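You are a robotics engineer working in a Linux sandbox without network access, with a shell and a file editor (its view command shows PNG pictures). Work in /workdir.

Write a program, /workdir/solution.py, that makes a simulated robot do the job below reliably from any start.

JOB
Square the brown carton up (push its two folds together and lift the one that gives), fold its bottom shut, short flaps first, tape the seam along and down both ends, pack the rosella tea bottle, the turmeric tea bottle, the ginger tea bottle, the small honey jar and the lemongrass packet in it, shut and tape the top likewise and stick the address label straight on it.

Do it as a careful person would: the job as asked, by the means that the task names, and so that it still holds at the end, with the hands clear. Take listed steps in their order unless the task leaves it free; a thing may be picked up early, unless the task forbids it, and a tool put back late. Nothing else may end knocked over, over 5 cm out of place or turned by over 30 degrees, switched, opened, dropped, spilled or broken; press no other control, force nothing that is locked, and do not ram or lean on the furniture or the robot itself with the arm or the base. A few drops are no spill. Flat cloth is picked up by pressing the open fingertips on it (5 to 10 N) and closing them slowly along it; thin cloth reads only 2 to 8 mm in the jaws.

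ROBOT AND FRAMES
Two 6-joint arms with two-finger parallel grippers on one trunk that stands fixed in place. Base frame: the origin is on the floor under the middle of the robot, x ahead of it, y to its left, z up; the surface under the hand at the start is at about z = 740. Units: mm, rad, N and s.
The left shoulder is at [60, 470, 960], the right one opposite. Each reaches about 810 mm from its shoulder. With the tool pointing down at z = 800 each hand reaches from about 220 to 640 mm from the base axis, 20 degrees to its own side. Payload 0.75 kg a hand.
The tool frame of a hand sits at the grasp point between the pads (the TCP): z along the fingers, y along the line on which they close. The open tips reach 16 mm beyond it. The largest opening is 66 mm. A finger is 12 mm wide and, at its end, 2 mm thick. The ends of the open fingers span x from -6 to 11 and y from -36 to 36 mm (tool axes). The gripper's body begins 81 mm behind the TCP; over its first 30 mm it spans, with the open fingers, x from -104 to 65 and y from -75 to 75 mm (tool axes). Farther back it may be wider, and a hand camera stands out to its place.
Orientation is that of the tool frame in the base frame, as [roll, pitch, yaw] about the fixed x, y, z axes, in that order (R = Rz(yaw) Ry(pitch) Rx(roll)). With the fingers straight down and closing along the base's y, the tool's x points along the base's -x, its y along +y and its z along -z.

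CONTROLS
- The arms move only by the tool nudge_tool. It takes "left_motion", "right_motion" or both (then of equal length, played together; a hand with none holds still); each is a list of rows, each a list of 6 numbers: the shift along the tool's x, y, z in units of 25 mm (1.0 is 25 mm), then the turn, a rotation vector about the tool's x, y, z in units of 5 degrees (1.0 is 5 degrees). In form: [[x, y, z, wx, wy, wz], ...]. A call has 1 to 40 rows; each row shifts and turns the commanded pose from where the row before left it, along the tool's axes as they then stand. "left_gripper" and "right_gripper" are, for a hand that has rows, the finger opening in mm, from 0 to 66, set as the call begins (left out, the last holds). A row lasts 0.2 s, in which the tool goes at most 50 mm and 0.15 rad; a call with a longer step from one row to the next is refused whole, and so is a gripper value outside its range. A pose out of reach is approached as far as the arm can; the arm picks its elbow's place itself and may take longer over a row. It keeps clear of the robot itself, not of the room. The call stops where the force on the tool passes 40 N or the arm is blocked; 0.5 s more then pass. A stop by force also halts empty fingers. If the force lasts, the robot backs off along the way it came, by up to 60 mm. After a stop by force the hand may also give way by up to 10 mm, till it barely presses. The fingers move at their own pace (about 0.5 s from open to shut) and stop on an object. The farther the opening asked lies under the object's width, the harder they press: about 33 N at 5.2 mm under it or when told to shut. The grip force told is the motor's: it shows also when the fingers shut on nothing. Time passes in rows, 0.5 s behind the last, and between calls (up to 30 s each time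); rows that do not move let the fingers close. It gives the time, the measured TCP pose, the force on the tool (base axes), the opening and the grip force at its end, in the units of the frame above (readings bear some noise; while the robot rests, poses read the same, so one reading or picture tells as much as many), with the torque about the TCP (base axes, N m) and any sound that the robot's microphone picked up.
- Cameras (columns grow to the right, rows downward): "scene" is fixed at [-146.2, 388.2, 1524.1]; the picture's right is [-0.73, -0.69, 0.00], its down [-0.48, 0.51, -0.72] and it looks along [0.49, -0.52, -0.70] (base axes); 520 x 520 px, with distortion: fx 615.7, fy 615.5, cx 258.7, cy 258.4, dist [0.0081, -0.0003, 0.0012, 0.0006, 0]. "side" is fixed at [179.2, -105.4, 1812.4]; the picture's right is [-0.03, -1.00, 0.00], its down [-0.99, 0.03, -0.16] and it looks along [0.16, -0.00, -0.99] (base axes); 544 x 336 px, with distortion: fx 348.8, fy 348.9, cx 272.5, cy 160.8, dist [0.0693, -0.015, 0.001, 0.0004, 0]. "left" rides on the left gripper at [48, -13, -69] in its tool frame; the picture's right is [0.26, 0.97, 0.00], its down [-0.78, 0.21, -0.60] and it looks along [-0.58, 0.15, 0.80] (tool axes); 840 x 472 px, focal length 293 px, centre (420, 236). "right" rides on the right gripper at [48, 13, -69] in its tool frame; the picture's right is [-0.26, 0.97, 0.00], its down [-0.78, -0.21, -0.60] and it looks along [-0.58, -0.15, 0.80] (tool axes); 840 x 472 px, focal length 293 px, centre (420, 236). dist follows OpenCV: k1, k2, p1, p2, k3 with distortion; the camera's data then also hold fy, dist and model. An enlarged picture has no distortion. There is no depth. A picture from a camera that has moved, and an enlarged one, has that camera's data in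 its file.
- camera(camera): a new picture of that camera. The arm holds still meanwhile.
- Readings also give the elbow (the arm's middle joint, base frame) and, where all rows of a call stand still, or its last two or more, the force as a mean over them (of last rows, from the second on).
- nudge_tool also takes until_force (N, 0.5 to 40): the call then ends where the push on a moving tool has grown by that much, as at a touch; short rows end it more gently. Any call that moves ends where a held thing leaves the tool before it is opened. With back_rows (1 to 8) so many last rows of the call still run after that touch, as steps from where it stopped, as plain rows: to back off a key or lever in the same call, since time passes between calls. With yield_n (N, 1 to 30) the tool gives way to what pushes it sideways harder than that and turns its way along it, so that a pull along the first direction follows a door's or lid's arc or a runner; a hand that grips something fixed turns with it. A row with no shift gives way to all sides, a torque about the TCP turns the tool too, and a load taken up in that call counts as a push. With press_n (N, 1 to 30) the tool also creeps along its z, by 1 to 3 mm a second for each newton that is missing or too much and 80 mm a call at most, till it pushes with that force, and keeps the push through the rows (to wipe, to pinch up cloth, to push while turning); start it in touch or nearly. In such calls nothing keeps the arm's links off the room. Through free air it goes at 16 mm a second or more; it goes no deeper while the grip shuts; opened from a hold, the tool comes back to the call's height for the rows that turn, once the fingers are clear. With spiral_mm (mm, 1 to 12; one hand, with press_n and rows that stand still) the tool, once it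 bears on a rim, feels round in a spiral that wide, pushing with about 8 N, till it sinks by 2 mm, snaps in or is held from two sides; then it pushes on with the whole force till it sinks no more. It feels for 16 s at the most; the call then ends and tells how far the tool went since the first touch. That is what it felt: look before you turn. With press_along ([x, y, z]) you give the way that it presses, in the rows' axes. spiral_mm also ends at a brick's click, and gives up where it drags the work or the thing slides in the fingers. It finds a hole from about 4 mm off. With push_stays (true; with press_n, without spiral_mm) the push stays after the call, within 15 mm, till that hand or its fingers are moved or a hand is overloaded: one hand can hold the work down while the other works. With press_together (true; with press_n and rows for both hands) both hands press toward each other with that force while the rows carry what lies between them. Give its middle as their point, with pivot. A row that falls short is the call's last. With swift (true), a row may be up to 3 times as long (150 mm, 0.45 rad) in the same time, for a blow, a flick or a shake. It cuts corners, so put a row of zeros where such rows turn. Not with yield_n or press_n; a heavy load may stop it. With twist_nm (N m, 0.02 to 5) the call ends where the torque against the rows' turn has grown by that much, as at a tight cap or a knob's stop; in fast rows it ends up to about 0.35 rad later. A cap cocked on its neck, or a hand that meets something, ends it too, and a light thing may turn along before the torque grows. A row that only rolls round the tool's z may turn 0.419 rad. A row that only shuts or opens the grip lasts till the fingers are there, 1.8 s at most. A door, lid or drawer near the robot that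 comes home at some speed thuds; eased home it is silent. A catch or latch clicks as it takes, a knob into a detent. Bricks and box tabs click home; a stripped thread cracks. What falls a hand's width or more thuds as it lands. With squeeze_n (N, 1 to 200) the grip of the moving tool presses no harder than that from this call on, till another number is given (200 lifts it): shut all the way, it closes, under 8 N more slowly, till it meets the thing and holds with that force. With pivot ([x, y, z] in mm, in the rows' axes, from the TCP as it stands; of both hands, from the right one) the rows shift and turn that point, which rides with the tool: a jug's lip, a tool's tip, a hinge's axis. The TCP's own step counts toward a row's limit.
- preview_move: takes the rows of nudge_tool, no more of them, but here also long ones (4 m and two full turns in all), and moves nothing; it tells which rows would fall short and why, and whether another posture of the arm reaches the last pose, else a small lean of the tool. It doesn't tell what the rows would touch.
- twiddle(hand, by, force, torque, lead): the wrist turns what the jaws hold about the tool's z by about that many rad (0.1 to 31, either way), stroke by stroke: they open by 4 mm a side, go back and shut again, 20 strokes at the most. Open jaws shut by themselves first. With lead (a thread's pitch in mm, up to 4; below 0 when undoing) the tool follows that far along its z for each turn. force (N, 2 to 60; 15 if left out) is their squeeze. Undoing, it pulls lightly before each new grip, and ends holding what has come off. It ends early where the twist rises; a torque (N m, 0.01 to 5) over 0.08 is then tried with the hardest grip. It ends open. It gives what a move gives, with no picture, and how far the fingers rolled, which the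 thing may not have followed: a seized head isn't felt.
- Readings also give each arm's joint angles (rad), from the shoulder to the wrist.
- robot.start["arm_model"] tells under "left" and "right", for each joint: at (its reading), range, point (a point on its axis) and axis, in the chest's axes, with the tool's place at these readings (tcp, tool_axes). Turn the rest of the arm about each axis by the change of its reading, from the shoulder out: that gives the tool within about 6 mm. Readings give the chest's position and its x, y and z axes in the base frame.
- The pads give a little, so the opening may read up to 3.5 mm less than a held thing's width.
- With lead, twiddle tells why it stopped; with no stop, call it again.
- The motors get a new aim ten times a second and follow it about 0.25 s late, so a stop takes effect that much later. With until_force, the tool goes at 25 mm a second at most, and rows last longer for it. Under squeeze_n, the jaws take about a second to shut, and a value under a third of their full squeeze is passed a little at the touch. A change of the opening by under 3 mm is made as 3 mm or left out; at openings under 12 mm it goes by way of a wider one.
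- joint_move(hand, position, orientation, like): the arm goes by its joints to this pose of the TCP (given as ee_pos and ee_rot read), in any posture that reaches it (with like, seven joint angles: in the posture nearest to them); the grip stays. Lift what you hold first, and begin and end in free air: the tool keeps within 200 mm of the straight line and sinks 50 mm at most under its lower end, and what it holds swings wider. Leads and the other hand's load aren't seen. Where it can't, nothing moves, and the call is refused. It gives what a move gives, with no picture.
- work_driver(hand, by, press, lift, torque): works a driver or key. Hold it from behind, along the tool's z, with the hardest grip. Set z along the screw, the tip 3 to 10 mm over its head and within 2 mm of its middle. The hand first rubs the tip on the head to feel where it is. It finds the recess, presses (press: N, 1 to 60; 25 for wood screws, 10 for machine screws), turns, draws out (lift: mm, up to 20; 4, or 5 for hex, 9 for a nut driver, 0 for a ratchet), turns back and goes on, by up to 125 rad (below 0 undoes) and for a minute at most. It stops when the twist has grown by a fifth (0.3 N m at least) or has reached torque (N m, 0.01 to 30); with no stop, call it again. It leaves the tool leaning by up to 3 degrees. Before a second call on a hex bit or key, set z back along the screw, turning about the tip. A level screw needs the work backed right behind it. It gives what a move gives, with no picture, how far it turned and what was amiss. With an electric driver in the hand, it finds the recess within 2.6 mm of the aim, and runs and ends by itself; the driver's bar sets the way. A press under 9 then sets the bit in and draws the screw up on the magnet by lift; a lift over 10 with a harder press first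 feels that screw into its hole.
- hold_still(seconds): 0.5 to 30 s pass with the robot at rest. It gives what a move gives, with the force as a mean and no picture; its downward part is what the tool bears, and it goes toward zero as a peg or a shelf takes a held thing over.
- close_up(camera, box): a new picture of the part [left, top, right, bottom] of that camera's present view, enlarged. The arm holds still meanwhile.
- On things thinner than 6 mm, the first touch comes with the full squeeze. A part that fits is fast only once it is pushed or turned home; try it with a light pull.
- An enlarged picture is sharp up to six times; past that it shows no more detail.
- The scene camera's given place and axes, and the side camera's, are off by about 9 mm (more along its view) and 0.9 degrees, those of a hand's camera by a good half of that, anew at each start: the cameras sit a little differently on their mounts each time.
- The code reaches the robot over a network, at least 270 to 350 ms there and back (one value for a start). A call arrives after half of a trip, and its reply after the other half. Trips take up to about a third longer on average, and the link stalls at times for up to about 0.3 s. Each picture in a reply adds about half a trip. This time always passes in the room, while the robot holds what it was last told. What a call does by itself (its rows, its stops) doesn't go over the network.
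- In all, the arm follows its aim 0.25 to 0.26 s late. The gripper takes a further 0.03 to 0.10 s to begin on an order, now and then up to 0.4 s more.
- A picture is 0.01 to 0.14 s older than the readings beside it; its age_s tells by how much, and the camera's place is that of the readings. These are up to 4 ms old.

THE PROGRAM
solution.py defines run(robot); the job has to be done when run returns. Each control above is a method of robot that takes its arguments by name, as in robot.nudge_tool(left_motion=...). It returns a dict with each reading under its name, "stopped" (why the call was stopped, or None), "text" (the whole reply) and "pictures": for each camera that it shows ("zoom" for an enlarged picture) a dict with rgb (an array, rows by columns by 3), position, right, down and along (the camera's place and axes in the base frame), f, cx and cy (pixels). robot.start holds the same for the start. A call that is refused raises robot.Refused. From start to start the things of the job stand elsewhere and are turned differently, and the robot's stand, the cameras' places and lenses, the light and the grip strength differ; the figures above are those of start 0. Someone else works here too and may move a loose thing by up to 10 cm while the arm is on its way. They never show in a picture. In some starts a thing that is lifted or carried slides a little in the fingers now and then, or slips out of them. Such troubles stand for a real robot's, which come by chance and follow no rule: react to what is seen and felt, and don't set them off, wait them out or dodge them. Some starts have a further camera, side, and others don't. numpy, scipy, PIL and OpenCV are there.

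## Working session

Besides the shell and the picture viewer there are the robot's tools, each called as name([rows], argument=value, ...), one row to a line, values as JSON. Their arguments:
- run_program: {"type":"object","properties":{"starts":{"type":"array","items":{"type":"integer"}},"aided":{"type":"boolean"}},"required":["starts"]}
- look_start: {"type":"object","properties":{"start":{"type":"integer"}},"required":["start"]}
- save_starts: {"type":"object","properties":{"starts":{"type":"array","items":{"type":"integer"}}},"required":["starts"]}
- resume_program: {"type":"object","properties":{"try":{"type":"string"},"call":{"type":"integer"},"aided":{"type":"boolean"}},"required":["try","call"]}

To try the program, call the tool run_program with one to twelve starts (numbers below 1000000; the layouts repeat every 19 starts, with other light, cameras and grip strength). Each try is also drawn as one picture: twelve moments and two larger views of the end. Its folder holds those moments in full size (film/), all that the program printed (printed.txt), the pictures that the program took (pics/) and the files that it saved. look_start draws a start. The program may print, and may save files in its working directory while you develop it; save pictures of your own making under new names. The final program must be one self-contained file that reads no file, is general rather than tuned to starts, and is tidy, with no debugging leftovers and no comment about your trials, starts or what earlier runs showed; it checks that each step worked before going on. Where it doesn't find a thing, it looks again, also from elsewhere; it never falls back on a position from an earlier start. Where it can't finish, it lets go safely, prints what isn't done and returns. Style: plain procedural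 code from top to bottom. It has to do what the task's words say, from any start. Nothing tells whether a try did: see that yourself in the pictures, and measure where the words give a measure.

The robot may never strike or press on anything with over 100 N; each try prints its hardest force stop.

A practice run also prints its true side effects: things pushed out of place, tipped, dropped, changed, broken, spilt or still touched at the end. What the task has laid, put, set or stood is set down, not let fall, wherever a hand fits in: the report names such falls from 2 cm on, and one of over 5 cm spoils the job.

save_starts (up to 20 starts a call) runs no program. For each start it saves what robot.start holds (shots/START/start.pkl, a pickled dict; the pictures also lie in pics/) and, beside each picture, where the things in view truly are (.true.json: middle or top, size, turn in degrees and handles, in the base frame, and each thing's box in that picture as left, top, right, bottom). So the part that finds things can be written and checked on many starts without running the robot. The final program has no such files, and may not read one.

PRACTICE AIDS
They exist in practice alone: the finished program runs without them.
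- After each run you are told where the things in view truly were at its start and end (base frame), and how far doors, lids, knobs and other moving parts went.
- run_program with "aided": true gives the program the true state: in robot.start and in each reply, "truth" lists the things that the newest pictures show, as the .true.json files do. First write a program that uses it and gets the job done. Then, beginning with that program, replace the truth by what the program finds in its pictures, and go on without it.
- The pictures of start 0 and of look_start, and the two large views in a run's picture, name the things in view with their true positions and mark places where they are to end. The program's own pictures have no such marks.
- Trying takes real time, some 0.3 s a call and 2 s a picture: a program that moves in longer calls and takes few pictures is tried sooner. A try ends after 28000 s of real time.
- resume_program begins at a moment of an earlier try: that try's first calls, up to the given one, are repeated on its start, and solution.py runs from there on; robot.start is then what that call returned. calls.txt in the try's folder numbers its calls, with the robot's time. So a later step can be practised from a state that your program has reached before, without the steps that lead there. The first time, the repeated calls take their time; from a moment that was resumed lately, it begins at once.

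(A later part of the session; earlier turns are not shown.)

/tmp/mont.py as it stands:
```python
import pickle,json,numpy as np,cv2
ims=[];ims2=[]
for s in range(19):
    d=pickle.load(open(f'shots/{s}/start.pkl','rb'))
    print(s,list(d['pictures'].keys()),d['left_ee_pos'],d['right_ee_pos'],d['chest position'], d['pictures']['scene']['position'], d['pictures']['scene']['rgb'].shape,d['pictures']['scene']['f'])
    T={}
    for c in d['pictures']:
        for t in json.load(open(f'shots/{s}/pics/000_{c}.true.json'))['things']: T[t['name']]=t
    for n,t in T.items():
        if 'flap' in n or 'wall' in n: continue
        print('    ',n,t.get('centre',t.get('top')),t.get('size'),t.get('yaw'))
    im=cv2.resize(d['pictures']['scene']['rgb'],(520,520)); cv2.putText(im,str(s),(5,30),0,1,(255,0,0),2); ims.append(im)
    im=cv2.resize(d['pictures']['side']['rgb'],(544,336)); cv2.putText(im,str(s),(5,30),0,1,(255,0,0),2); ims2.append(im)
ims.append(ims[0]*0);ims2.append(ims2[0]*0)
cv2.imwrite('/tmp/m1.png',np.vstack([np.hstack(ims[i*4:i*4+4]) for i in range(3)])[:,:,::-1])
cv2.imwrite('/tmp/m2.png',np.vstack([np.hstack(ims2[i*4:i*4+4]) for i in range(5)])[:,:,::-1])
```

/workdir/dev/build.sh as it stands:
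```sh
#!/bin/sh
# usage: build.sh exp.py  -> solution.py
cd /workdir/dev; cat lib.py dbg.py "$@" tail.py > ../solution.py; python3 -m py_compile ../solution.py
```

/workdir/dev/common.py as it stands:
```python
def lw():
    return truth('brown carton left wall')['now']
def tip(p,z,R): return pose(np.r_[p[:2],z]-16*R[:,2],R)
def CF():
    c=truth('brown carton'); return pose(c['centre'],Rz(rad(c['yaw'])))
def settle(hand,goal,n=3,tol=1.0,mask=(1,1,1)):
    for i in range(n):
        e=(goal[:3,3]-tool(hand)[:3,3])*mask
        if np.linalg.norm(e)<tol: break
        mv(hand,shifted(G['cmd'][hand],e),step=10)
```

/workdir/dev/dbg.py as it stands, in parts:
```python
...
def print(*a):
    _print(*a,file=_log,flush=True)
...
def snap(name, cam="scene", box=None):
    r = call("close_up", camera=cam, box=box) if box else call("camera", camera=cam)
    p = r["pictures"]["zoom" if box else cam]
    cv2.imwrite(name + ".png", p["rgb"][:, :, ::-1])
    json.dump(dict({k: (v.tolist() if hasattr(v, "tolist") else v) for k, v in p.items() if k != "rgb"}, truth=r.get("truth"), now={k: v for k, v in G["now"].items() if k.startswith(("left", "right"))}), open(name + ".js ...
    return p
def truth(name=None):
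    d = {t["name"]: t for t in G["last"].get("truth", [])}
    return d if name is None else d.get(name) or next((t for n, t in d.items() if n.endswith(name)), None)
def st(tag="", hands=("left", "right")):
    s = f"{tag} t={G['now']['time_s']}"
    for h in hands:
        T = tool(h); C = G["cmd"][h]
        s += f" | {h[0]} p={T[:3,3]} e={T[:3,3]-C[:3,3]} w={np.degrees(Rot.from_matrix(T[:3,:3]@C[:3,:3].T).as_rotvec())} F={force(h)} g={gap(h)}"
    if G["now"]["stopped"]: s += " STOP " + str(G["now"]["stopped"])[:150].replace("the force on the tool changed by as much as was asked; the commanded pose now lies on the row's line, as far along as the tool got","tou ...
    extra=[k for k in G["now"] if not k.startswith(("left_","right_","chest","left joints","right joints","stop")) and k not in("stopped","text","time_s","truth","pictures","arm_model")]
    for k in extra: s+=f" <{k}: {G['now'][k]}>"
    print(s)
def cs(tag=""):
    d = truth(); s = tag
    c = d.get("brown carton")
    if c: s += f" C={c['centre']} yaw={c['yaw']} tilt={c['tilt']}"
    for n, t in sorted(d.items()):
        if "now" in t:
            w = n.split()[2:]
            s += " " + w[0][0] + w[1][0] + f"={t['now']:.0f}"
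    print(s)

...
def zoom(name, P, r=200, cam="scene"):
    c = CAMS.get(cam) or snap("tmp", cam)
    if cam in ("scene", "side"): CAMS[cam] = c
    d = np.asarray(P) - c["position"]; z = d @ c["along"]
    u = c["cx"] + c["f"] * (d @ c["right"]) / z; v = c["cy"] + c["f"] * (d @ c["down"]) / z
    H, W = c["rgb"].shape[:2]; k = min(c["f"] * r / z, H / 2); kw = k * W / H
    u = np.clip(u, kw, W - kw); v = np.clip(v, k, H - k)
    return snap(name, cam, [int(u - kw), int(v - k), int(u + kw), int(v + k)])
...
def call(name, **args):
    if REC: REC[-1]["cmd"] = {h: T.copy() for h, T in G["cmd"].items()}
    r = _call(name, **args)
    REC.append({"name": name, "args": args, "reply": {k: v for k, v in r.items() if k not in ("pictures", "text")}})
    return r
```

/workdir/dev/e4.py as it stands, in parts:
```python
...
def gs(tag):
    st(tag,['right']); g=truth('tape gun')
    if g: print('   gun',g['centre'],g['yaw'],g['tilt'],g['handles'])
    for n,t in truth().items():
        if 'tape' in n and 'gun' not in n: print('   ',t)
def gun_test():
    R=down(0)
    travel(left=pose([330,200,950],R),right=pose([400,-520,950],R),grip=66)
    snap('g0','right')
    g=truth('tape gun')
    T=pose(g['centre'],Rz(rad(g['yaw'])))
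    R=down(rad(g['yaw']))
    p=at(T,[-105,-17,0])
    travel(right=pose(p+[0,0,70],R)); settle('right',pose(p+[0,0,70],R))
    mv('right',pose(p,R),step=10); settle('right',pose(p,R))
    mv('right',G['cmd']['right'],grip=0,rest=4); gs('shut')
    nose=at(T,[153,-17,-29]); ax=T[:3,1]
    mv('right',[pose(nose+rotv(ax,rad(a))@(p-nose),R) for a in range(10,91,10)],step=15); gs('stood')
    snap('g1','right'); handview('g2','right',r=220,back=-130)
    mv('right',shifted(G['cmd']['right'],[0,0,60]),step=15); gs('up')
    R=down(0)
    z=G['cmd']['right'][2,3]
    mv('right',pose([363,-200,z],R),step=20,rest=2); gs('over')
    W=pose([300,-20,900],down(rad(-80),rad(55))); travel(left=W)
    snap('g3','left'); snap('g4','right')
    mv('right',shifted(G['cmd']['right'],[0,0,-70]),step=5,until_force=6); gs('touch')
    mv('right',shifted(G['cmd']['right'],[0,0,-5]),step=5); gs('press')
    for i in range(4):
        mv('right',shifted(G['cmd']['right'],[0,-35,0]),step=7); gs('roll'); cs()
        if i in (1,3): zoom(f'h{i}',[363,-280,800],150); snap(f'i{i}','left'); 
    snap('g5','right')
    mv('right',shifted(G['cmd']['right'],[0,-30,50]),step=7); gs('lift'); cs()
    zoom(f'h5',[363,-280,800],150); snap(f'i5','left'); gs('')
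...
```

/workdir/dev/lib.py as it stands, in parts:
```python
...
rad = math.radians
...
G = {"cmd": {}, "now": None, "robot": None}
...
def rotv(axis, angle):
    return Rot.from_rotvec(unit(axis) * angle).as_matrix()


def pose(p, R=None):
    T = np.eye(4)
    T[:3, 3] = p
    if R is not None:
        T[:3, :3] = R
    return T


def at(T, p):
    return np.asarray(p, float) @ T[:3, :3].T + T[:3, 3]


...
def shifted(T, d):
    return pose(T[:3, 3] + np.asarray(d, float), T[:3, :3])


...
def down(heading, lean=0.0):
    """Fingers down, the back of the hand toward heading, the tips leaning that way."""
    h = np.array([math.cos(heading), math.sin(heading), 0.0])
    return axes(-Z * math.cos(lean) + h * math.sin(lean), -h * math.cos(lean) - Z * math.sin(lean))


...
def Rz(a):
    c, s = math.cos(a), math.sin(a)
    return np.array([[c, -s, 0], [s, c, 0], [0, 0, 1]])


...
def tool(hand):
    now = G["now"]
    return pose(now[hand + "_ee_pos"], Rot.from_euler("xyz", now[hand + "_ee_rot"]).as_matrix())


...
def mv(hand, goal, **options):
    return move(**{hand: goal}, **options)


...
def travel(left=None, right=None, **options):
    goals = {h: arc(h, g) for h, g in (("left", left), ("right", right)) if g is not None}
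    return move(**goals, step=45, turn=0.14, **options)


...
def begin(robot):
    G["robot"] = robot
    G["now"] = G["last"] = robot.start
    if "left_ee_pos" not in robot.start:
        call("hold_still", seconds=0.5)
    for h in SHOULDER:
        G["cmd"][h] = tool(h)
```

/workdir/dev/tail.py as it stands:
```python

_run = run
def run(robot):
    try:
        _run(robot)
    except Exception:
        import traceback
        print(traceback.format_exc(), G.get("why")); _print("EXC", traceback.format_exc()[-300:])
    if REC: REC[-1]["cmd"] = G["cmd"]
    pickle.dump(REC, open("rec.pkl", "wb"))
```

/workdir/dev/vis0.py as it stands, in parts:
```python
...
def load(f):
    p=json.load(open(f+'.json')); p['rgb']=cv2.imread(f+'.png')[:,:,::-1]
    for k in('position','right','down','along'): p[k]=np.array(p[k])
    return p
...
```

run_program(starts=[14,6], aided=true)

```text
start 14: the program ran to its end; ended at 75 s after 47 calls; force stops 0; side effects: order carton left bottom is still touched; order carton back bottom is still touched; picture: runs/015_start14/film.png
truly, at the start (base frame, mm): brown carton middle [363.0, -75.0, 742.0], turned -90.0 degrees; rosella tea bottle middle [421.0, 278.0, 795.0], turned 113.0 degrees; brown carton inside top [303.0, -75.0, 818.0], turned -90.0 degrees; turmeric tea bottle middle [247.0, 180.0, 795.0], turned -92.0 degrees; ginger tea bottle middle [251.0, 255.0, 795.0], turned -106.0 degrees; small honey jar middle [316.0, 140.0, 772.0], turned 88.0 degrees; lemongrass packet middle [334.0, 259.0, 770.0], turned 87.0 degrees; address label middle [478.0, 175.0, 815.0], turned -90.0 degrees; brown carton left wall middle [363.0, -40.0, 748.0], turned to 2.0 degrees (shut 90.0, open 0.0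); brown carton left bottom flap middle [263.0, -40.0, 748.0], turned to 0.0 degrees (shut 90.0, open 0.0); brown carton front bottom flap middle [259.0, -75.0, 742.0], turned to 0.0 degrees (shut 90.0, open 0.0); brown carton left top flap middle [463.0, -40.0, 748.0], turned to 0.0 degrees (shut 90.0, open 0.0); brown carton front top flap middle [467.0, -75.0, 742.0], turned to 0.0 degrees (shut 90.0, open 0.0); brown carton back wall middle [363.0, -225.0, 751.0], turned to 178.0 degrees (shut 90.0, open 0.0); brown carton back bottom flap middle [259.0, -225.0, 751.0], turned to 0.0 degrees (shut 90.0, open 0.0); brown carton back top flap middle [467.0, -225.0, 751.0], turned to 0.0 degrees (shut 90.0, open 0.0)
truly, at the end (base frame, mm): brown carton middle [409.0, -4.0, 750.0], turned -85.0 degrees; rosella tea bottle middle [421.0, 278.0, 795.0], turned 113.0 degrees; brown carton inside top [346.0, -7.0, 823.0], turned -85.0 degrees; turmeric tea bottle middle [247.0, 180.0, 795.0], turned -92.0 degrees; ginger tea bottle middle [251.0, 255.0, 795.0], turned -106.0 degrees; small honey jar middle [316.0, 140.0, 772.0], turned 88.0 degrees; lemongrass packet middle [334.0, 259.0, 770.0], turned 87.0 degrees; address label middle [478.0, 175.0, 815.0], turned -90.0 degrees; brown carton front bottom flap middle [306.0, -13.0, 745.0], turned to 1.9 degrees (shut 90.0, open 0.0); brown carton left bottom flap middle [307.0, 23.0, 751.0], turned to -1.4 degrees (shut 90.0, open 0.0); brown carton back bottom flap middle [319.0, -162.0, 756.0], turned to 3.1 degrees (shut 90.0, open 0.0); brown carton right wall middle [425.0, -188.0, 757.0], turned to 2.4 degrees (shut 90.0, open 0.0); brown carton right bottom flap middle [326.0, -197.0, 750.0], turned to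 -2.5 degrees (shut 90.0, open 0.0); brown carton left wall middle [406.0, 31.0, 756.0], turned to 2.4 degrees (shut 90.0, open 0.0); brown carton back wall middle [422.0, -153.0, 763.0], turned to 177.6 degrees (shut 90.0, open 0.0); blue tape gun middle [372.0, -471.0, 769.0], turned 10.0 degrees
truly, parts that move: brown carton left wall turns from 90 (shut) to 0 (open) degrees: 2 at the start, 2 to 2.5 on the way, 2.4 at the end; brown carton left bottom flap turns from 90 (shut) to 0 (open) degrees: 0 at the start, -1.4 to 0 on the way, -1.4 at the end; brown carton front bottom flap turns from 90 (shut) to 0 (open) degrees: 0 at the start, 0 to 1.9 on the way, 1.9 at the end; brown carton left top flap turns from 90 (shut) to 0 (open) degrees: 0 at the start, 0 to 0 on the way, 0 at the end; brown carton front top flap turns from 90 (shut) to 0 (open) degrees: 0 at the start, -1.9 to 0.6 on the way, -1 at the end; brown carton back wall turns from 90 (shut) to 0 (open) degrees: 178 at the start, 177.5 to 178 on the way, 177.6 at the end; brown carton back bottom flap turns from 90 (shut) to 0 (open) degrees: 0 at the start, 0 to 4.3 on the way, 3.1 at the end; brown carton back top flap turns from 90 (shut) to 0 (open) degrees: 0 at the start, 0 to 0 on the way, -0 at the end

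start 6: the program ran to its end; ended at 56 s after 34 calls; force stops 0; side effects: order gun is still touched; picture: runs/015_start6/film.png
truly, at the start (base frame, mm): brown carton middle [363.0, -175.0, 742.0], turned -90.0 degrees; rosella tea bottle middle [500.0, -28.0, 795.0], turned 103.0 degrees; brown carton inside top [303.0, -175.0, 818.0], turned -90.0 degrees; turmeric tea bottle middle [288.0, 209.0, 795.0], turned 49.0 degrees; ginger tea bottle middle [360.0, 232.0, 795.0], turned -72.0 degrees; small honey jar middle [352.0, -26.0, 772.0], turned -101.0 degrees; lemongrass packet middle [356.0, 114.0, 770.0], turned 95.0 degrees; address label middle [478.0, 75.0, 815.0], turned -90.0 degrees; brown carton left wall middle [363.0, -140.0, 748.0], turned to 2.0 degrees (shut 90.0, open 0.0); brown carton left bottom flap middle [263.0, -140.0, 748.0], turned to 0.0 degrees (shut 90.0, open 0.0); brown carton front bottom flap middle [259.0, -175.0, 742.0], turned to 0.0 degrees (shut 90.0, open 0.0); brown carton left top flap middle [463.0, -140.0, 748.0], turned to 0.0 degrees (shut 90.0, open 0.0); brown carton front top flap middle [467.0, -175.0, 742.0], turned to 0.0 degrees (shut 90.0, open 0.0); brown carton back wall middle [363.0, -325.0, 751.0], turned to 178.0 degrees (shut 90.0, open 0.0); brown carton back bottom flap middle [259.0, -325.0, 751.0], turned to 0.0 degrees (shut 90.0, open 0.0); brown carton right wall middle [363.0, -360.0, 744.0], turned to 2.0 degrees (shut 90.0, open 0.0)
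truly, at the end (base frame, mm): rosella tea bottle middle [500.0, -28.0, 795.0], turned 103.0 degrees; brown carton inside top [303.0, -175.0, 818.0], turned -90.0 degrees; turmeric tea bottle middle [288.0, 209.0, 795.0], turned 49.0 degrees; ginger tea bottle middle [360.0, 232.0, 795.0], turned -72.0 degrees; small honey jar middle [352.0, -26.0, 772.0], turned -101.0 degrees; lemongrass packet middle [356.0, 114.0, 770.0], turned 95.0 degrees; address label middle [478.0, 75.0, 815.0], turned -90.0 degrees; blue tape gun middle [395.0, -347.0, 946.0], turned 5.0 degrees; brown carton left bottom flap middle [263.0, -140.0, 748.0], turned to 0.0 degrees (shut 90.0, open 0.0); brown carton left wall middle [363.0, -140.0, 748.0], turned to 2.0 degrees (shut 90.0, open 0.0); brown carton front bottom flap middle [259.0, -175.0, 742.0], turned to -0.0 degrees (shut 90.0, open 0.0); brown carton left top flap middle [463.0, -140.0, 748.0], turned to 0.0 degrees (shut 90.0, open 0.0); label feeder middle [504.0, 75.0, 777.0], turned -90.0 degrees; brown carton front top flap middle [467.0, -175.0, 742.0], turned to 0.0 degrees (shut 90.0, open 0.0); brown carton back wall middle [363.0, -325.0, 751.0], turned to 178.0 degrees (shut 90.0, open 0.0); brown carton right wall middle [363.0, -360.0, 744.0], turned to 2.0 degrees (shut 90.0, open 0.0)
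truly, parts that move: brown carton left wall turns from 90 (shut) to 0 (open) degrees: 2 at the start, 2 to 2 on the way, 2 at the end; brown carton left bottom flap turns from 90 (shut) to 0 (open) degrees: 0 at the start, 0 to 0 on the way, 0 at the end; brown carton front bottom flap turns from 90 (shut) to 0 (open) degrees: 0 at the start, 0 to 0 on the way, -0 at the end; brown carton left top flap turns from 90 (shut) to 0 (open) degrees: 0 at the start, 0 to 0 on the way, 0 at the end; brown carton front top flap turns from 90 (shut) to 0 (open) degrees: 0 at the start, 0 to 0 on the way, 0 at the end; brown carton back wall turns from 90 (shut) to 0 (open) degrees: 178 at the start, 178 to 178 on the way, 178 at the end; brown carton back bottom flap turns from 90 (shut) to 0 (open) degrees: 0 at the start, 0 to 0 on the way, 0 at the end; brown carton right wall turns from 90 (shut) to 0 (open) degrees: 2 at the start, 2 to 2 on the way, 2 at the end
```

```bash
cd /workdir/dev; ./log; ./mont.py -c 4 -w 450 'z?' 'g[1-6]' 'h?' 'i?'
```

```text
## /workdir/runs/015_start14
 C=[414.0, -16.0, 742.0] yaw=-90.0 tilt=0 bb=0 bt=0 bw=178 fb=0 ft=0 lb=0 lt=0 lw=2
touch t=18.0 | r p=[415.8 -294.4 757.9] e=[1.8 4.9 0.2] w=[1. -0.1 -0.3] F=[2.9 -0.1 3.1] g=50.3 STOP stopped in row 13 (right hand): the force on the tool changed by as much as was asked; the commanded pose now lies on the row's line, as far along as 
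hov t=19.3 | r p=[410.1 -296.4 760.1] e=[-3.9 2.9 -6.6] w=[0.5 1. 0.] F=[2.7 -0.1 -5.6] g=50.0
dy -4 t=28.8 | l p=[284.6 -64.2 764.6] e=[4.9 -4.4 16.6] w=[-0.4 -0.5 -0.3] F=[-5.9 14.5 11.1] g=0.0
dy 0 t=35.6 | l p=[285.8 -62.1 764.7] e=[7.4 -3.2 16.7] w=[-0.5 -0.6 -0.1] F=[-2.5 6.6 9.] g=0.0
dy -8 t=44.0 | l p=[285.7 -66.4 764.7] e=[7.5 -2.3 16.7] w=[-0.3 -0.5 -0.1] F=[-5.5 13.9 10.1] g=0.0
dy 4 t=52.4 | l p=[286. -57.8 761.6] e=[8.1 -3.9 13.6] w=[-0.6 -0.6 -0.2] F=[1.5 -2.4 3.5] g=0.0
pinned C=[415.0, -18.0, 742.0] yaw=-91.0 tilt=0 bb=0 bt=0 bw=178 fb=0 ft=0 lb=0 lw=2
rin t=53.9 | r p=[409.4 -286.5 762.6] e=[-4.6 0.8 -4.8] w=[0.5 1.1 -0.1] F=[-1.2 -0.2 -4.2] g=50.0
rin t=55.3 | r p=[413.6 -276.8 766.3] e=[-0.4 -1.5 0.6] w=[0.6 0.3 -0.1] F=[-4.1 -3.4 0.2] g=50.0
rin t=56.8 | r p=[415.8 -275. 762.7] e=[1.8 -11.7 2.4] w=[0.2 0.3 0.1] F=[-8.8 -12.1 7.9] g=50.5
rin t=58.3 | r p=[421.6 -274.7 759.5] e=[7.6 -23.4 1.] w=[-0.3 -0.2 0.5] F=[-7.6 -17.5 7.7] g=50.0
 C=[410.0, -4.0, 743.0] yaw=-85.0 tilt=0 bb=0 bt=0 bw=178 fb=0 ft=-0 lb=0 lw=2
lift t=59.6 | l p=[285.8 -57.3 760.5] e=[7.9 -3.4 12.5] w=[-0.4 -0.5 -0.2] F=[-0.9 2.6 4.5] g=0.0 | r p=[420.7 -275. 760.2] e=[6.7 -25.7 -7.3] w=[-0.6 0.7 -0.4] F=[-0.8 -12.6 -2.6] g=49.8
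 C=[410.0, -4.0, 742.0] yaw=-85.0 tilt=0 bb=0 bt=0 bw=178 fb=0 ft=1 lb=0 lw=2
lift t=60.9 | l p=[285.7 -56.3 760.] e=[7.8 -2.4 12.] w=[-0.2 -0.4 -0.2] F=[-0.6 3.4 4.8] g=0.0 | r p=[419.5 -274.2 764.2] e=[5.5 -26.9 -12.3] w=[-0.9 1.2 -0.5] F=[2.6 -11.8 -7.8] g=49.7
 C=[409.0, -3.0, 743.0] yaw=-85.0 tilt=1 bb=2 bt=0 bw=178 fb=0 ft=1 lb=0 lw=2
lift t=62.1 | l p=[285.6 -56. 759.7] e=[7.7 -2.1 11.7] w=[-0.1 -0.4 -0.1] F=[-1. 3.7 9.1] g=0.0 | r p=[419.3 -273.6 771.2] e=[5.3 -28.3 -14.3] w=[-1.1 1.4 -0.7] F=[2.3 -12.1 -10.5] g=49.6
 C=[409.0, -3.0, 745.0] yaw=-85.0 tilt=1 bb=4 bt=0 bw=178 fb=0 ft=-0 lb=0 lw=2
lift t=63.4 | l p=[285.4 -56. 762.7] e=[7.5 -2.1 14.7] w=[-0.1 -0.4 -0.1] F=[-3.2 7.2 14.] g=0.0 | r p=[418.7 -273.6 779.] e=[4.7 -30.3 -15.5] w=[-1.3 1.6 -0.8] F=[4.3 -10.9 -13.3] g=49.4
 C=[409.0, -3.0, 747.0] yaw=-85.0 tilt=3 bb=4 bt=0 bw=178 fb=1 ft=-1 lb=-0 lw=2
lift t=65.8 | l p=[285.2 -55.5 765.1] e=[7.3 -1.6 17.1] w=[0. -0.3 -0.1] F=[-3.5 9.1 17.3] g=0.0 | r p=[418.9 -272.9 785.4] e=[4.9 -31.6 -18.1] w=[-1.5 1.7 -0.9] F=[4.9 -11.7 -14.9] g=49.4
 C=[409.0, -3.0, 749.0] yaw=-85.0 tilt=3 bb=4 bt=0 bw=178 fb=1 ft=-1 lb=-0 lw=2
lift t=67.0 | l p=[285.9 -56. 767.8] e=[8. -2.1 19.8] w=[-0.2 -0.4 -0.1] F=[-4.6 11.6 18.2] g=0.0 | r p=[419.6 -272.8 792.7] e=[5.6 -33.5 -19.8] w=[-1.7 1.9 -0.7] F=[5.2 -12.4 -16.2] g=49.5
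 C=[409.0, -3.0, 752.0] yaw=-85.0 tilt=4 bb=4 bt=0 bw=178 fb=1 ft=-1 lb=-0 lw=2
lift t=68.3 | l p=[286.4 -56.5 771.4] e=[8.5 -2.6 23.4] w=[-0.3 -0.5 0.] F=[-5.2 15. 20.5] g=0.0 | r p=[420.7 -272.2 800.9] e=[6.7 -34.9 -20.6] w=[-1.9 1.9 -0.8] F=[5. -12.7 -16.4] g=49.4
 C=[410.0, -4.0, 754.0] yaw=-85.0 tilt=6 bb=4 bt=0 bw=178 fb=1 ft=-2 lb=-1 lw=2
off t=71.5 | l p=[285.6 -56.8 760.9] e=[7.7 -2.9 12.9] w=[-0.3 -0.5 -0.5] F=[-0.7 2.2 3.2] g=0.0 | r p=[411.7 -303.6 817.] e=[-2.3 3.7 -4.5] w=[0.4 1. 0.2] F=[6.5 2.5 -2.8] g=50.0
 C=[409.0, -4.0, 750.0] yaw=-85.0 tilt=3 bb=3 bt=-0 bw=178 fb=2 ft=-1 lb=-1 lw=2
 C=[409.0, -4.0, 750.0] yaw=-85.0 tilt=3 bb=3 bt=-0 bw=178 fb=2 ft=-1 lb=-1 lw=2
## /workdir/runs/015_start6
shut t=15.9 | r p=[267.9 -603.9 767.6] e=[-1. 7.1 -4.1] w=[1.5 0.2 0.4] F=[-1. 0.5 1.] g=22.0
 gun [372.0, -571.0, 769.0] 10.0 0 [[283.0, -605.0, 769.0]]
stood t=23.8 | r p=[550.2 -557.5 992.7] e=[-4. -1.4 -5.3] w=[1.1 0.5 -0.3] F=[-12. 2.6 -3.3] g=21.6
 gun [604.0, -530.0, 886.0] 12.0 64 [[567.0, -556.0, 969.0]]
up t=26.7 | r p=[551.9 -556.7 1050.9] e=[-2.3 -0.6 -7.1] w=[1.2 0.9 -0.] F=[-13.6 2.3 -9.9] g=21.6
 gun [577.0, -531.0, 931.0] 22.0 79 [[564.0, -555.0, 1022.0]]
over t=32.1 | r p=[361. -203.4 1054.7] e=[-2. -3.4 -3.3] w=[-0.2 0.4 0.2] F=[-6.3 -5.5 -8.6] g=21.6
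 gun [385.0, -178.0, 934.0] 12.0 81 [[370.0, -198.0, 1026.0]]
touch t=42.1 | r p=[361.1 -200.4 1027.4] e=[-1.9 -0.4 -0.1] w=[0.1 0. 0.3] F=[-2.5 -2.7 -1.9] g=21.8 STOP stopped in row 9 (right hand): the force on the tool changed by as much as was asked; the commanded pose now lies on the row's line, as far along as t
 gun [387.0, -175.0, 908.0] 9.0 80 [[371.0, -195.0, 999.0]]
press t=43.1 | r p=[361.9 -199.7 1027.5] e=[-1.1 0.3 5.] w=[0.3 -0.2 0.2] F=[-0.3 0.2 4.] g=21.6
 gun [388.0, -174.0, 908.0] 9.0 80 [[371.0, -194.0, 999.0]]
roll t=44.9 | r p=[361.3 -231.2 1024.] e=[-1.7 3.8 1.5] w=[0.2 -0.1 0.6] F=[6.1 6.3 6.6] g=21.8
 gun [395.0, -206.0, 907.0] 7.0 76 [[372.0, -226.0, 997.0]]
 bb=0 bw=178 fb=0 ft=0 lb=0 lt=0 lw=2
roll t=46.7 | r p=[362.1 -267.6 1022.9] e=[-0.9 2.4 0.4] w=[-0. 0.2 0.5] F=[7. 5.5 3.2] g=21.6
 gun [397.0, -243.0, 906.0] 5.0 76 [[374.0, -263.0, 996.0]]
 bw=178 fb=0 ft=0 lb=0 lt=0 lw=2 rw=2
roll t=49.4 | r p=[362.6 -303.3 1021.4] e=[-0.4 1.7 -1.1] w=[0. 0.4 0.3] F=[6.6 5.1 2.6] g=21.6
 gun [398.0, -280.0, 904.0] 4.0 75 [[375.0, -299.0, 995.0]]
 bw=178 fb=-0 ft=0 lb=0 lt=0 lw=2 rw=2
roll t=51.2 | r p=[362.9 -338.7 1020.3] e=[-0.1 1.3 -2.2] w=[0. 0.7 0.2] F=[7.3 2.7 2.1] g=21.6
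 gun [399.0, -316.0, 903.0] 4.0 76 [[375.0, -335.0, 993.0]]
 bw=178 fb=-0 ft=0 lb=0 lt=0 lw=2 rw=2
lift t=55.1 | r p=[361.5 -369.3 1063.6] e=[-1.5 0.7 -8.9] w=[-0.1 1.7 -0.] F=[1.8 0.8 -8.9] g=21.6
 gun [395.0, -347.0, 945.0] 5.0 77 [[374.0, -366.0, 1036.0]]
 bw=178 fb=-0 ft=0 lb=0 lt=0 lw=2 rw=2
 t=55.1 | r p=[361.5 -369.3 1063.6] e=[-1.5 0.7 -8.9] w=[-0.1 1.7 -0.] F=[1.8 0.8 -8.9] g=21.6
 gun [395.0, -347.0, 946.0] 5.0 77 [[373.0, -366.0, 1036.0]]
['/workdir/runs/015_start6', '/workdir/runs/015_start14'] 14
```

View /tmp/a.png

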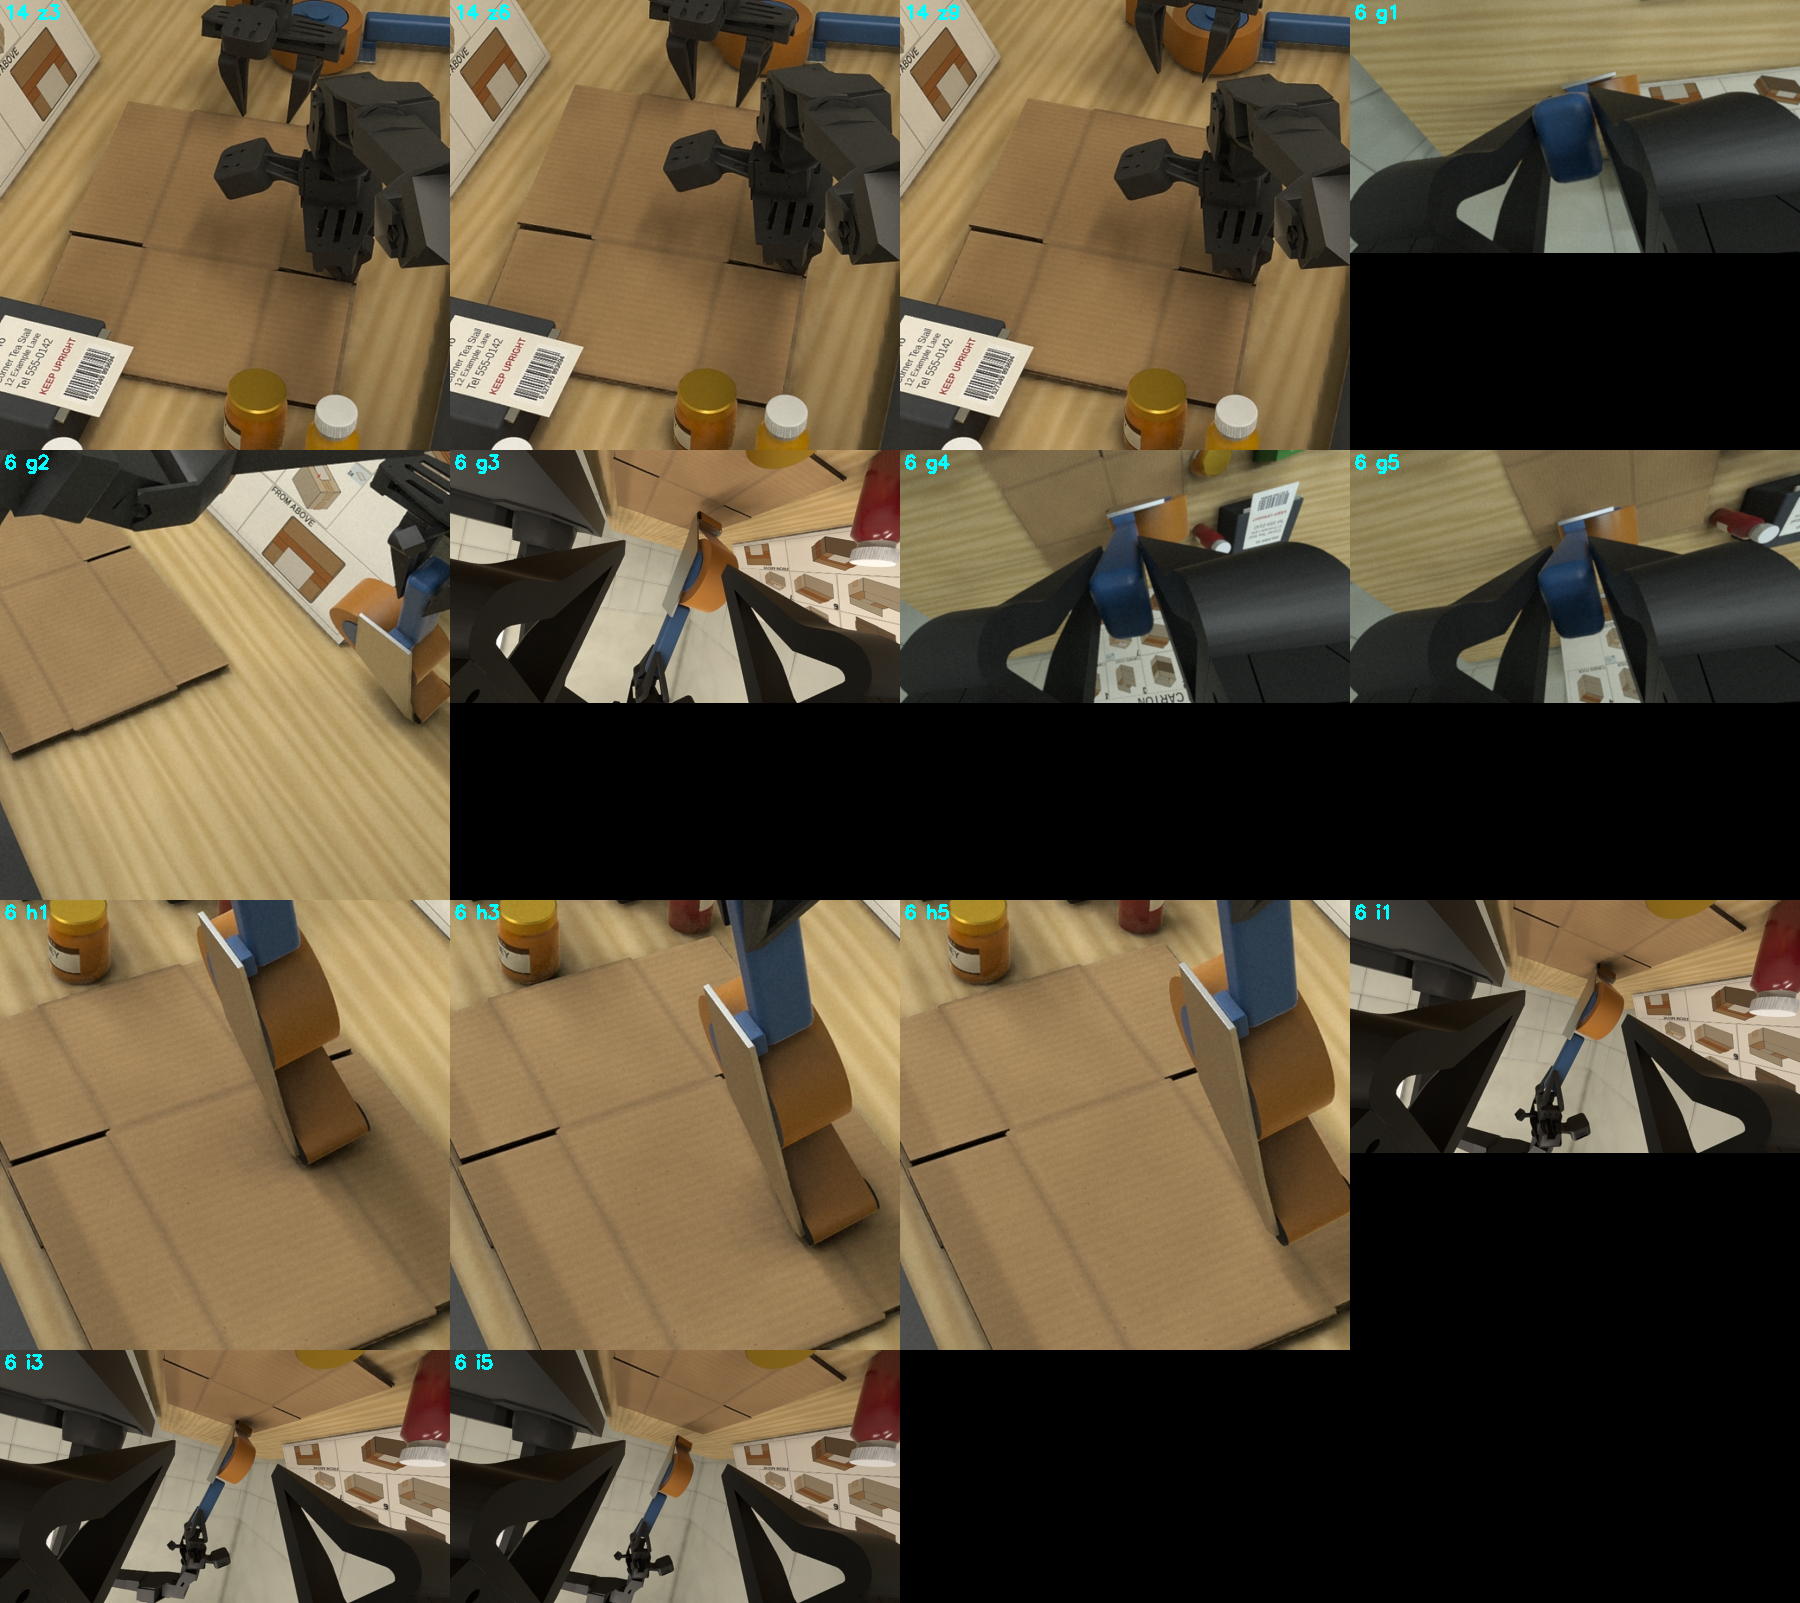

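save_starts(starts=[33,52,71,90,25,44,63])

```text
shots/33: start.pkl, pics/000_scene.true.json, pics/000_right.true.json, pics/000_left.true.json, pics/000_side.true.json
shots/52: start.pkl, pics/000_scene.true.json, pics/000_right.true.json, pics/000_left.true.json, pics/000_side.true.json
shots/71: start.pkl, pics/000_scene.true.json, pics/000_right.true.json, pics/000_left.true.json, pics/000_side.true.json
shots/90: start.pkl, pics/000_scene.true.json, pics/000_right.true.json, pics/000_left.true.json, pics/000_side.true.json
shots/25: start.pkl, pics/000_scene.true.json, pics/000_right.true.json, pics/000_left.true.json, pics/000_side.true.json
shots/44: start.pkl, pics/000_scene.true.json, pics/000_right.true.json, pics/000_left.true.json, pics/000_side.true.json
shots/63: start.pkl, pics/000_scene.true.json, pics/000_right.true.json, pics/000_left.true.json, pics/000_side.true.json
```

```bash
cd /workdir/dev; cat > mkid.py <<'E'
import glob,pickle,os
ids={}
for d in glob.glob('/workdir/shots/*/start.pkl'):
    s=pickle.load(open(d,'rb')); ids[round(float(s['pictures']['scene']['f']),2)]=int(d.split('/')[-2])
open('ids.py','w').write(f"IDS={ids}\ndef start_no(robot):\n    return IDS.get(round(float(robot.start['pictures']['scene']['f']),2))\n")
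print(len(ids))
E
python3 mkid.py
python3 - <<'E'
s=open('e4.py').read()
open('common.py','a').write(s[s.index('def gs('):s.index('def gun_test')])
s=open('dbg.py').read()
s=s.replace('''str(G["now"]["stopped"])[:150].replace("the force on the tool changed by as much as was asked; the commanded pose now lies on the row's line, as far along as the tool got","touch")''','''str(G["now"]["stopped"]).replace("the force on the tool changed by as much as was asked; the commanded pose now lies on the row's line, as far along as the tool got","touch")[:90]''')
s=s.replace('''f"={t['now']:.0f}"''','''f"={t['now']:g}"''')
open('dbg.py','w').write(s)
E
cat > e5.py <<'E'
def rel(hand,d,**o): return mv(hand,shifted(G['cmd'][hand],d),**o)
def prep():
    R=down(0)
    travel(left=pose([330,150,950],R),right=tip(at(CF(),[50,0,0]),800,R),grip=66)
    rel('right',[0,0,-58],step=10); rel('right',[50,30,0],step=10); cs(); rel('right',[0,0,70])
def touch(hand):
    rel(hand,[0,0,-70],step=5,until_force=5); st('touch',[hand]); return tool(hand)[2,3]
def exact():
    prep(); C=CF()
    RL=down(rad(-90),rad(17)); RR=down(rad(90),rad(48))
    travel(left=tip(at(C,[-122,0,0]),850,RL),right=tip(at(C,[275,0,0]),790,RR),grip=50)
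    mv('left',tip(at(C,[-122,0,0]),760,RL),step=10); rel('left',[0,0,-34],step=5); st('l',['left'])
    z0=touch('right'); rel('right',[0,0,8],step=5); st('hov',['right'])
    for i in range(4):
        rel('right',[0,9,z0+1.5-tool('right')[2,3]],step=6); st('rin',['right'])
    cs(); snap('r0','right',[300,120,540,255])
    rel('right',[0,18,4],step=6); st('push'); cs()
    for i in range(5):
        rel('right',[0,5,8],step=6); st('lift'); cs()
    snap('r1','right',[300,120,540,255]); zoom('z1',at(C,[75,0,30]),220); cs()
def sandwich():
    prep(); C=CF()
    RL=down(rad(-80),rad(30)); RR=down(rad(90),rad(12))
    travel(left=tip(at(C,[20,-25,0]),850,RL),right=tip(at(C,[272,-124,0]),790,RR),grip={'left':50,'right':0})
    mv('left',tip(at(C,[20,-25,0]),765,RL),step=10); rel('left',[0,0,-28],step=5); st('l',['left'])
    z0=touch('right'); rel('right',[0,0,9],step=5); st('hov',['right'])
    for i in range(3):
        rel('right',[0,11,z0+2-tool('right')[2,3]],step=6); st('rin',['right'])
    cs(); snap('r0','right')
    T0=G['cmd']['right']
    for a in (10,20,35,50,65):
        mv('right',shifted(T0,[62*(1-math.cos(rad(a))),0,8+62*math.sin(rad(a))]),step=6); st(f'a{a}'); cs()
    zoom('z1',at(C,[160,-60,30]),180); cs()
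    rel('right',[0,-45,0],step=10); cs('released')
    call('hold_still',seconds=5); zoom('z2',at(C,[160,-60,30]),180); cs()
def gun_test():
    R=down(0)
    travel(left=pose([330,200,950],R),right=pose([400,-520,950],R),grip=66)
    snap('g0','right')
    g=truth('tape gun')
    T=pose(g['centre'],Rz(rad(g['yaw'])))
    R=down(rad(g['yaw']))
    p=at(T,[-105,-17,0])
    travel(right=pose(p+[0,0,70],R)); settle('right',pose(p+[0,0,70],R))
    mv('right',pose(p,R),step=10); settle('right',pose(p,R))
    mv('right',G['cmd']['right'],grip=0,rest=4); gs('shut')
    nose=at(T,[153,-17,-29]); ax=T[:3,1]
    mv('right',[pose(nose+rotv(ax,rad(a))@(p-nose),R) for a in range(10,71,10)],step=15); gs('stood')
    rel('right',[0,0,80],step=15); gs('up')
    z=G['cmd']['right'][2,3]
    mv('right',pose([363,-200,z],down(0,rad(12))),step=20,rest=4); snap('tmp'); gs('over')
    mv('right',pose([363,-200,z],down(0)),step=20,rest=2); gs('over')
    W=pose([300,-20,900],down(rad(-80),rad(55))); travel(left=W)
    touch('right'); gs('touch')
    rel('right',[0,0,-8],step=5); gs('press')
    for i in range(4):
        rel('right',[0,-35,0],step=7); gs('roll')
        if i in (1,3): zoom(f'h{i}',[363,-280,800],150); snap(f'i{i}','left',[330,20,570,155])
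    rel('right',[0,-30,50],step=7); gs('lift'); cs()
    zoom(f'h5',[363,-280,800],150); snap(f'i5','left',[330,20,570,155]); gs('')
def run(robot):
    n=start_no(robot)
    begin(robot)
    {14:exact,33:sandwich,6:gun_test}[n]()
E
./build.sh ids.py common.py e5.py
```

```text
25
```

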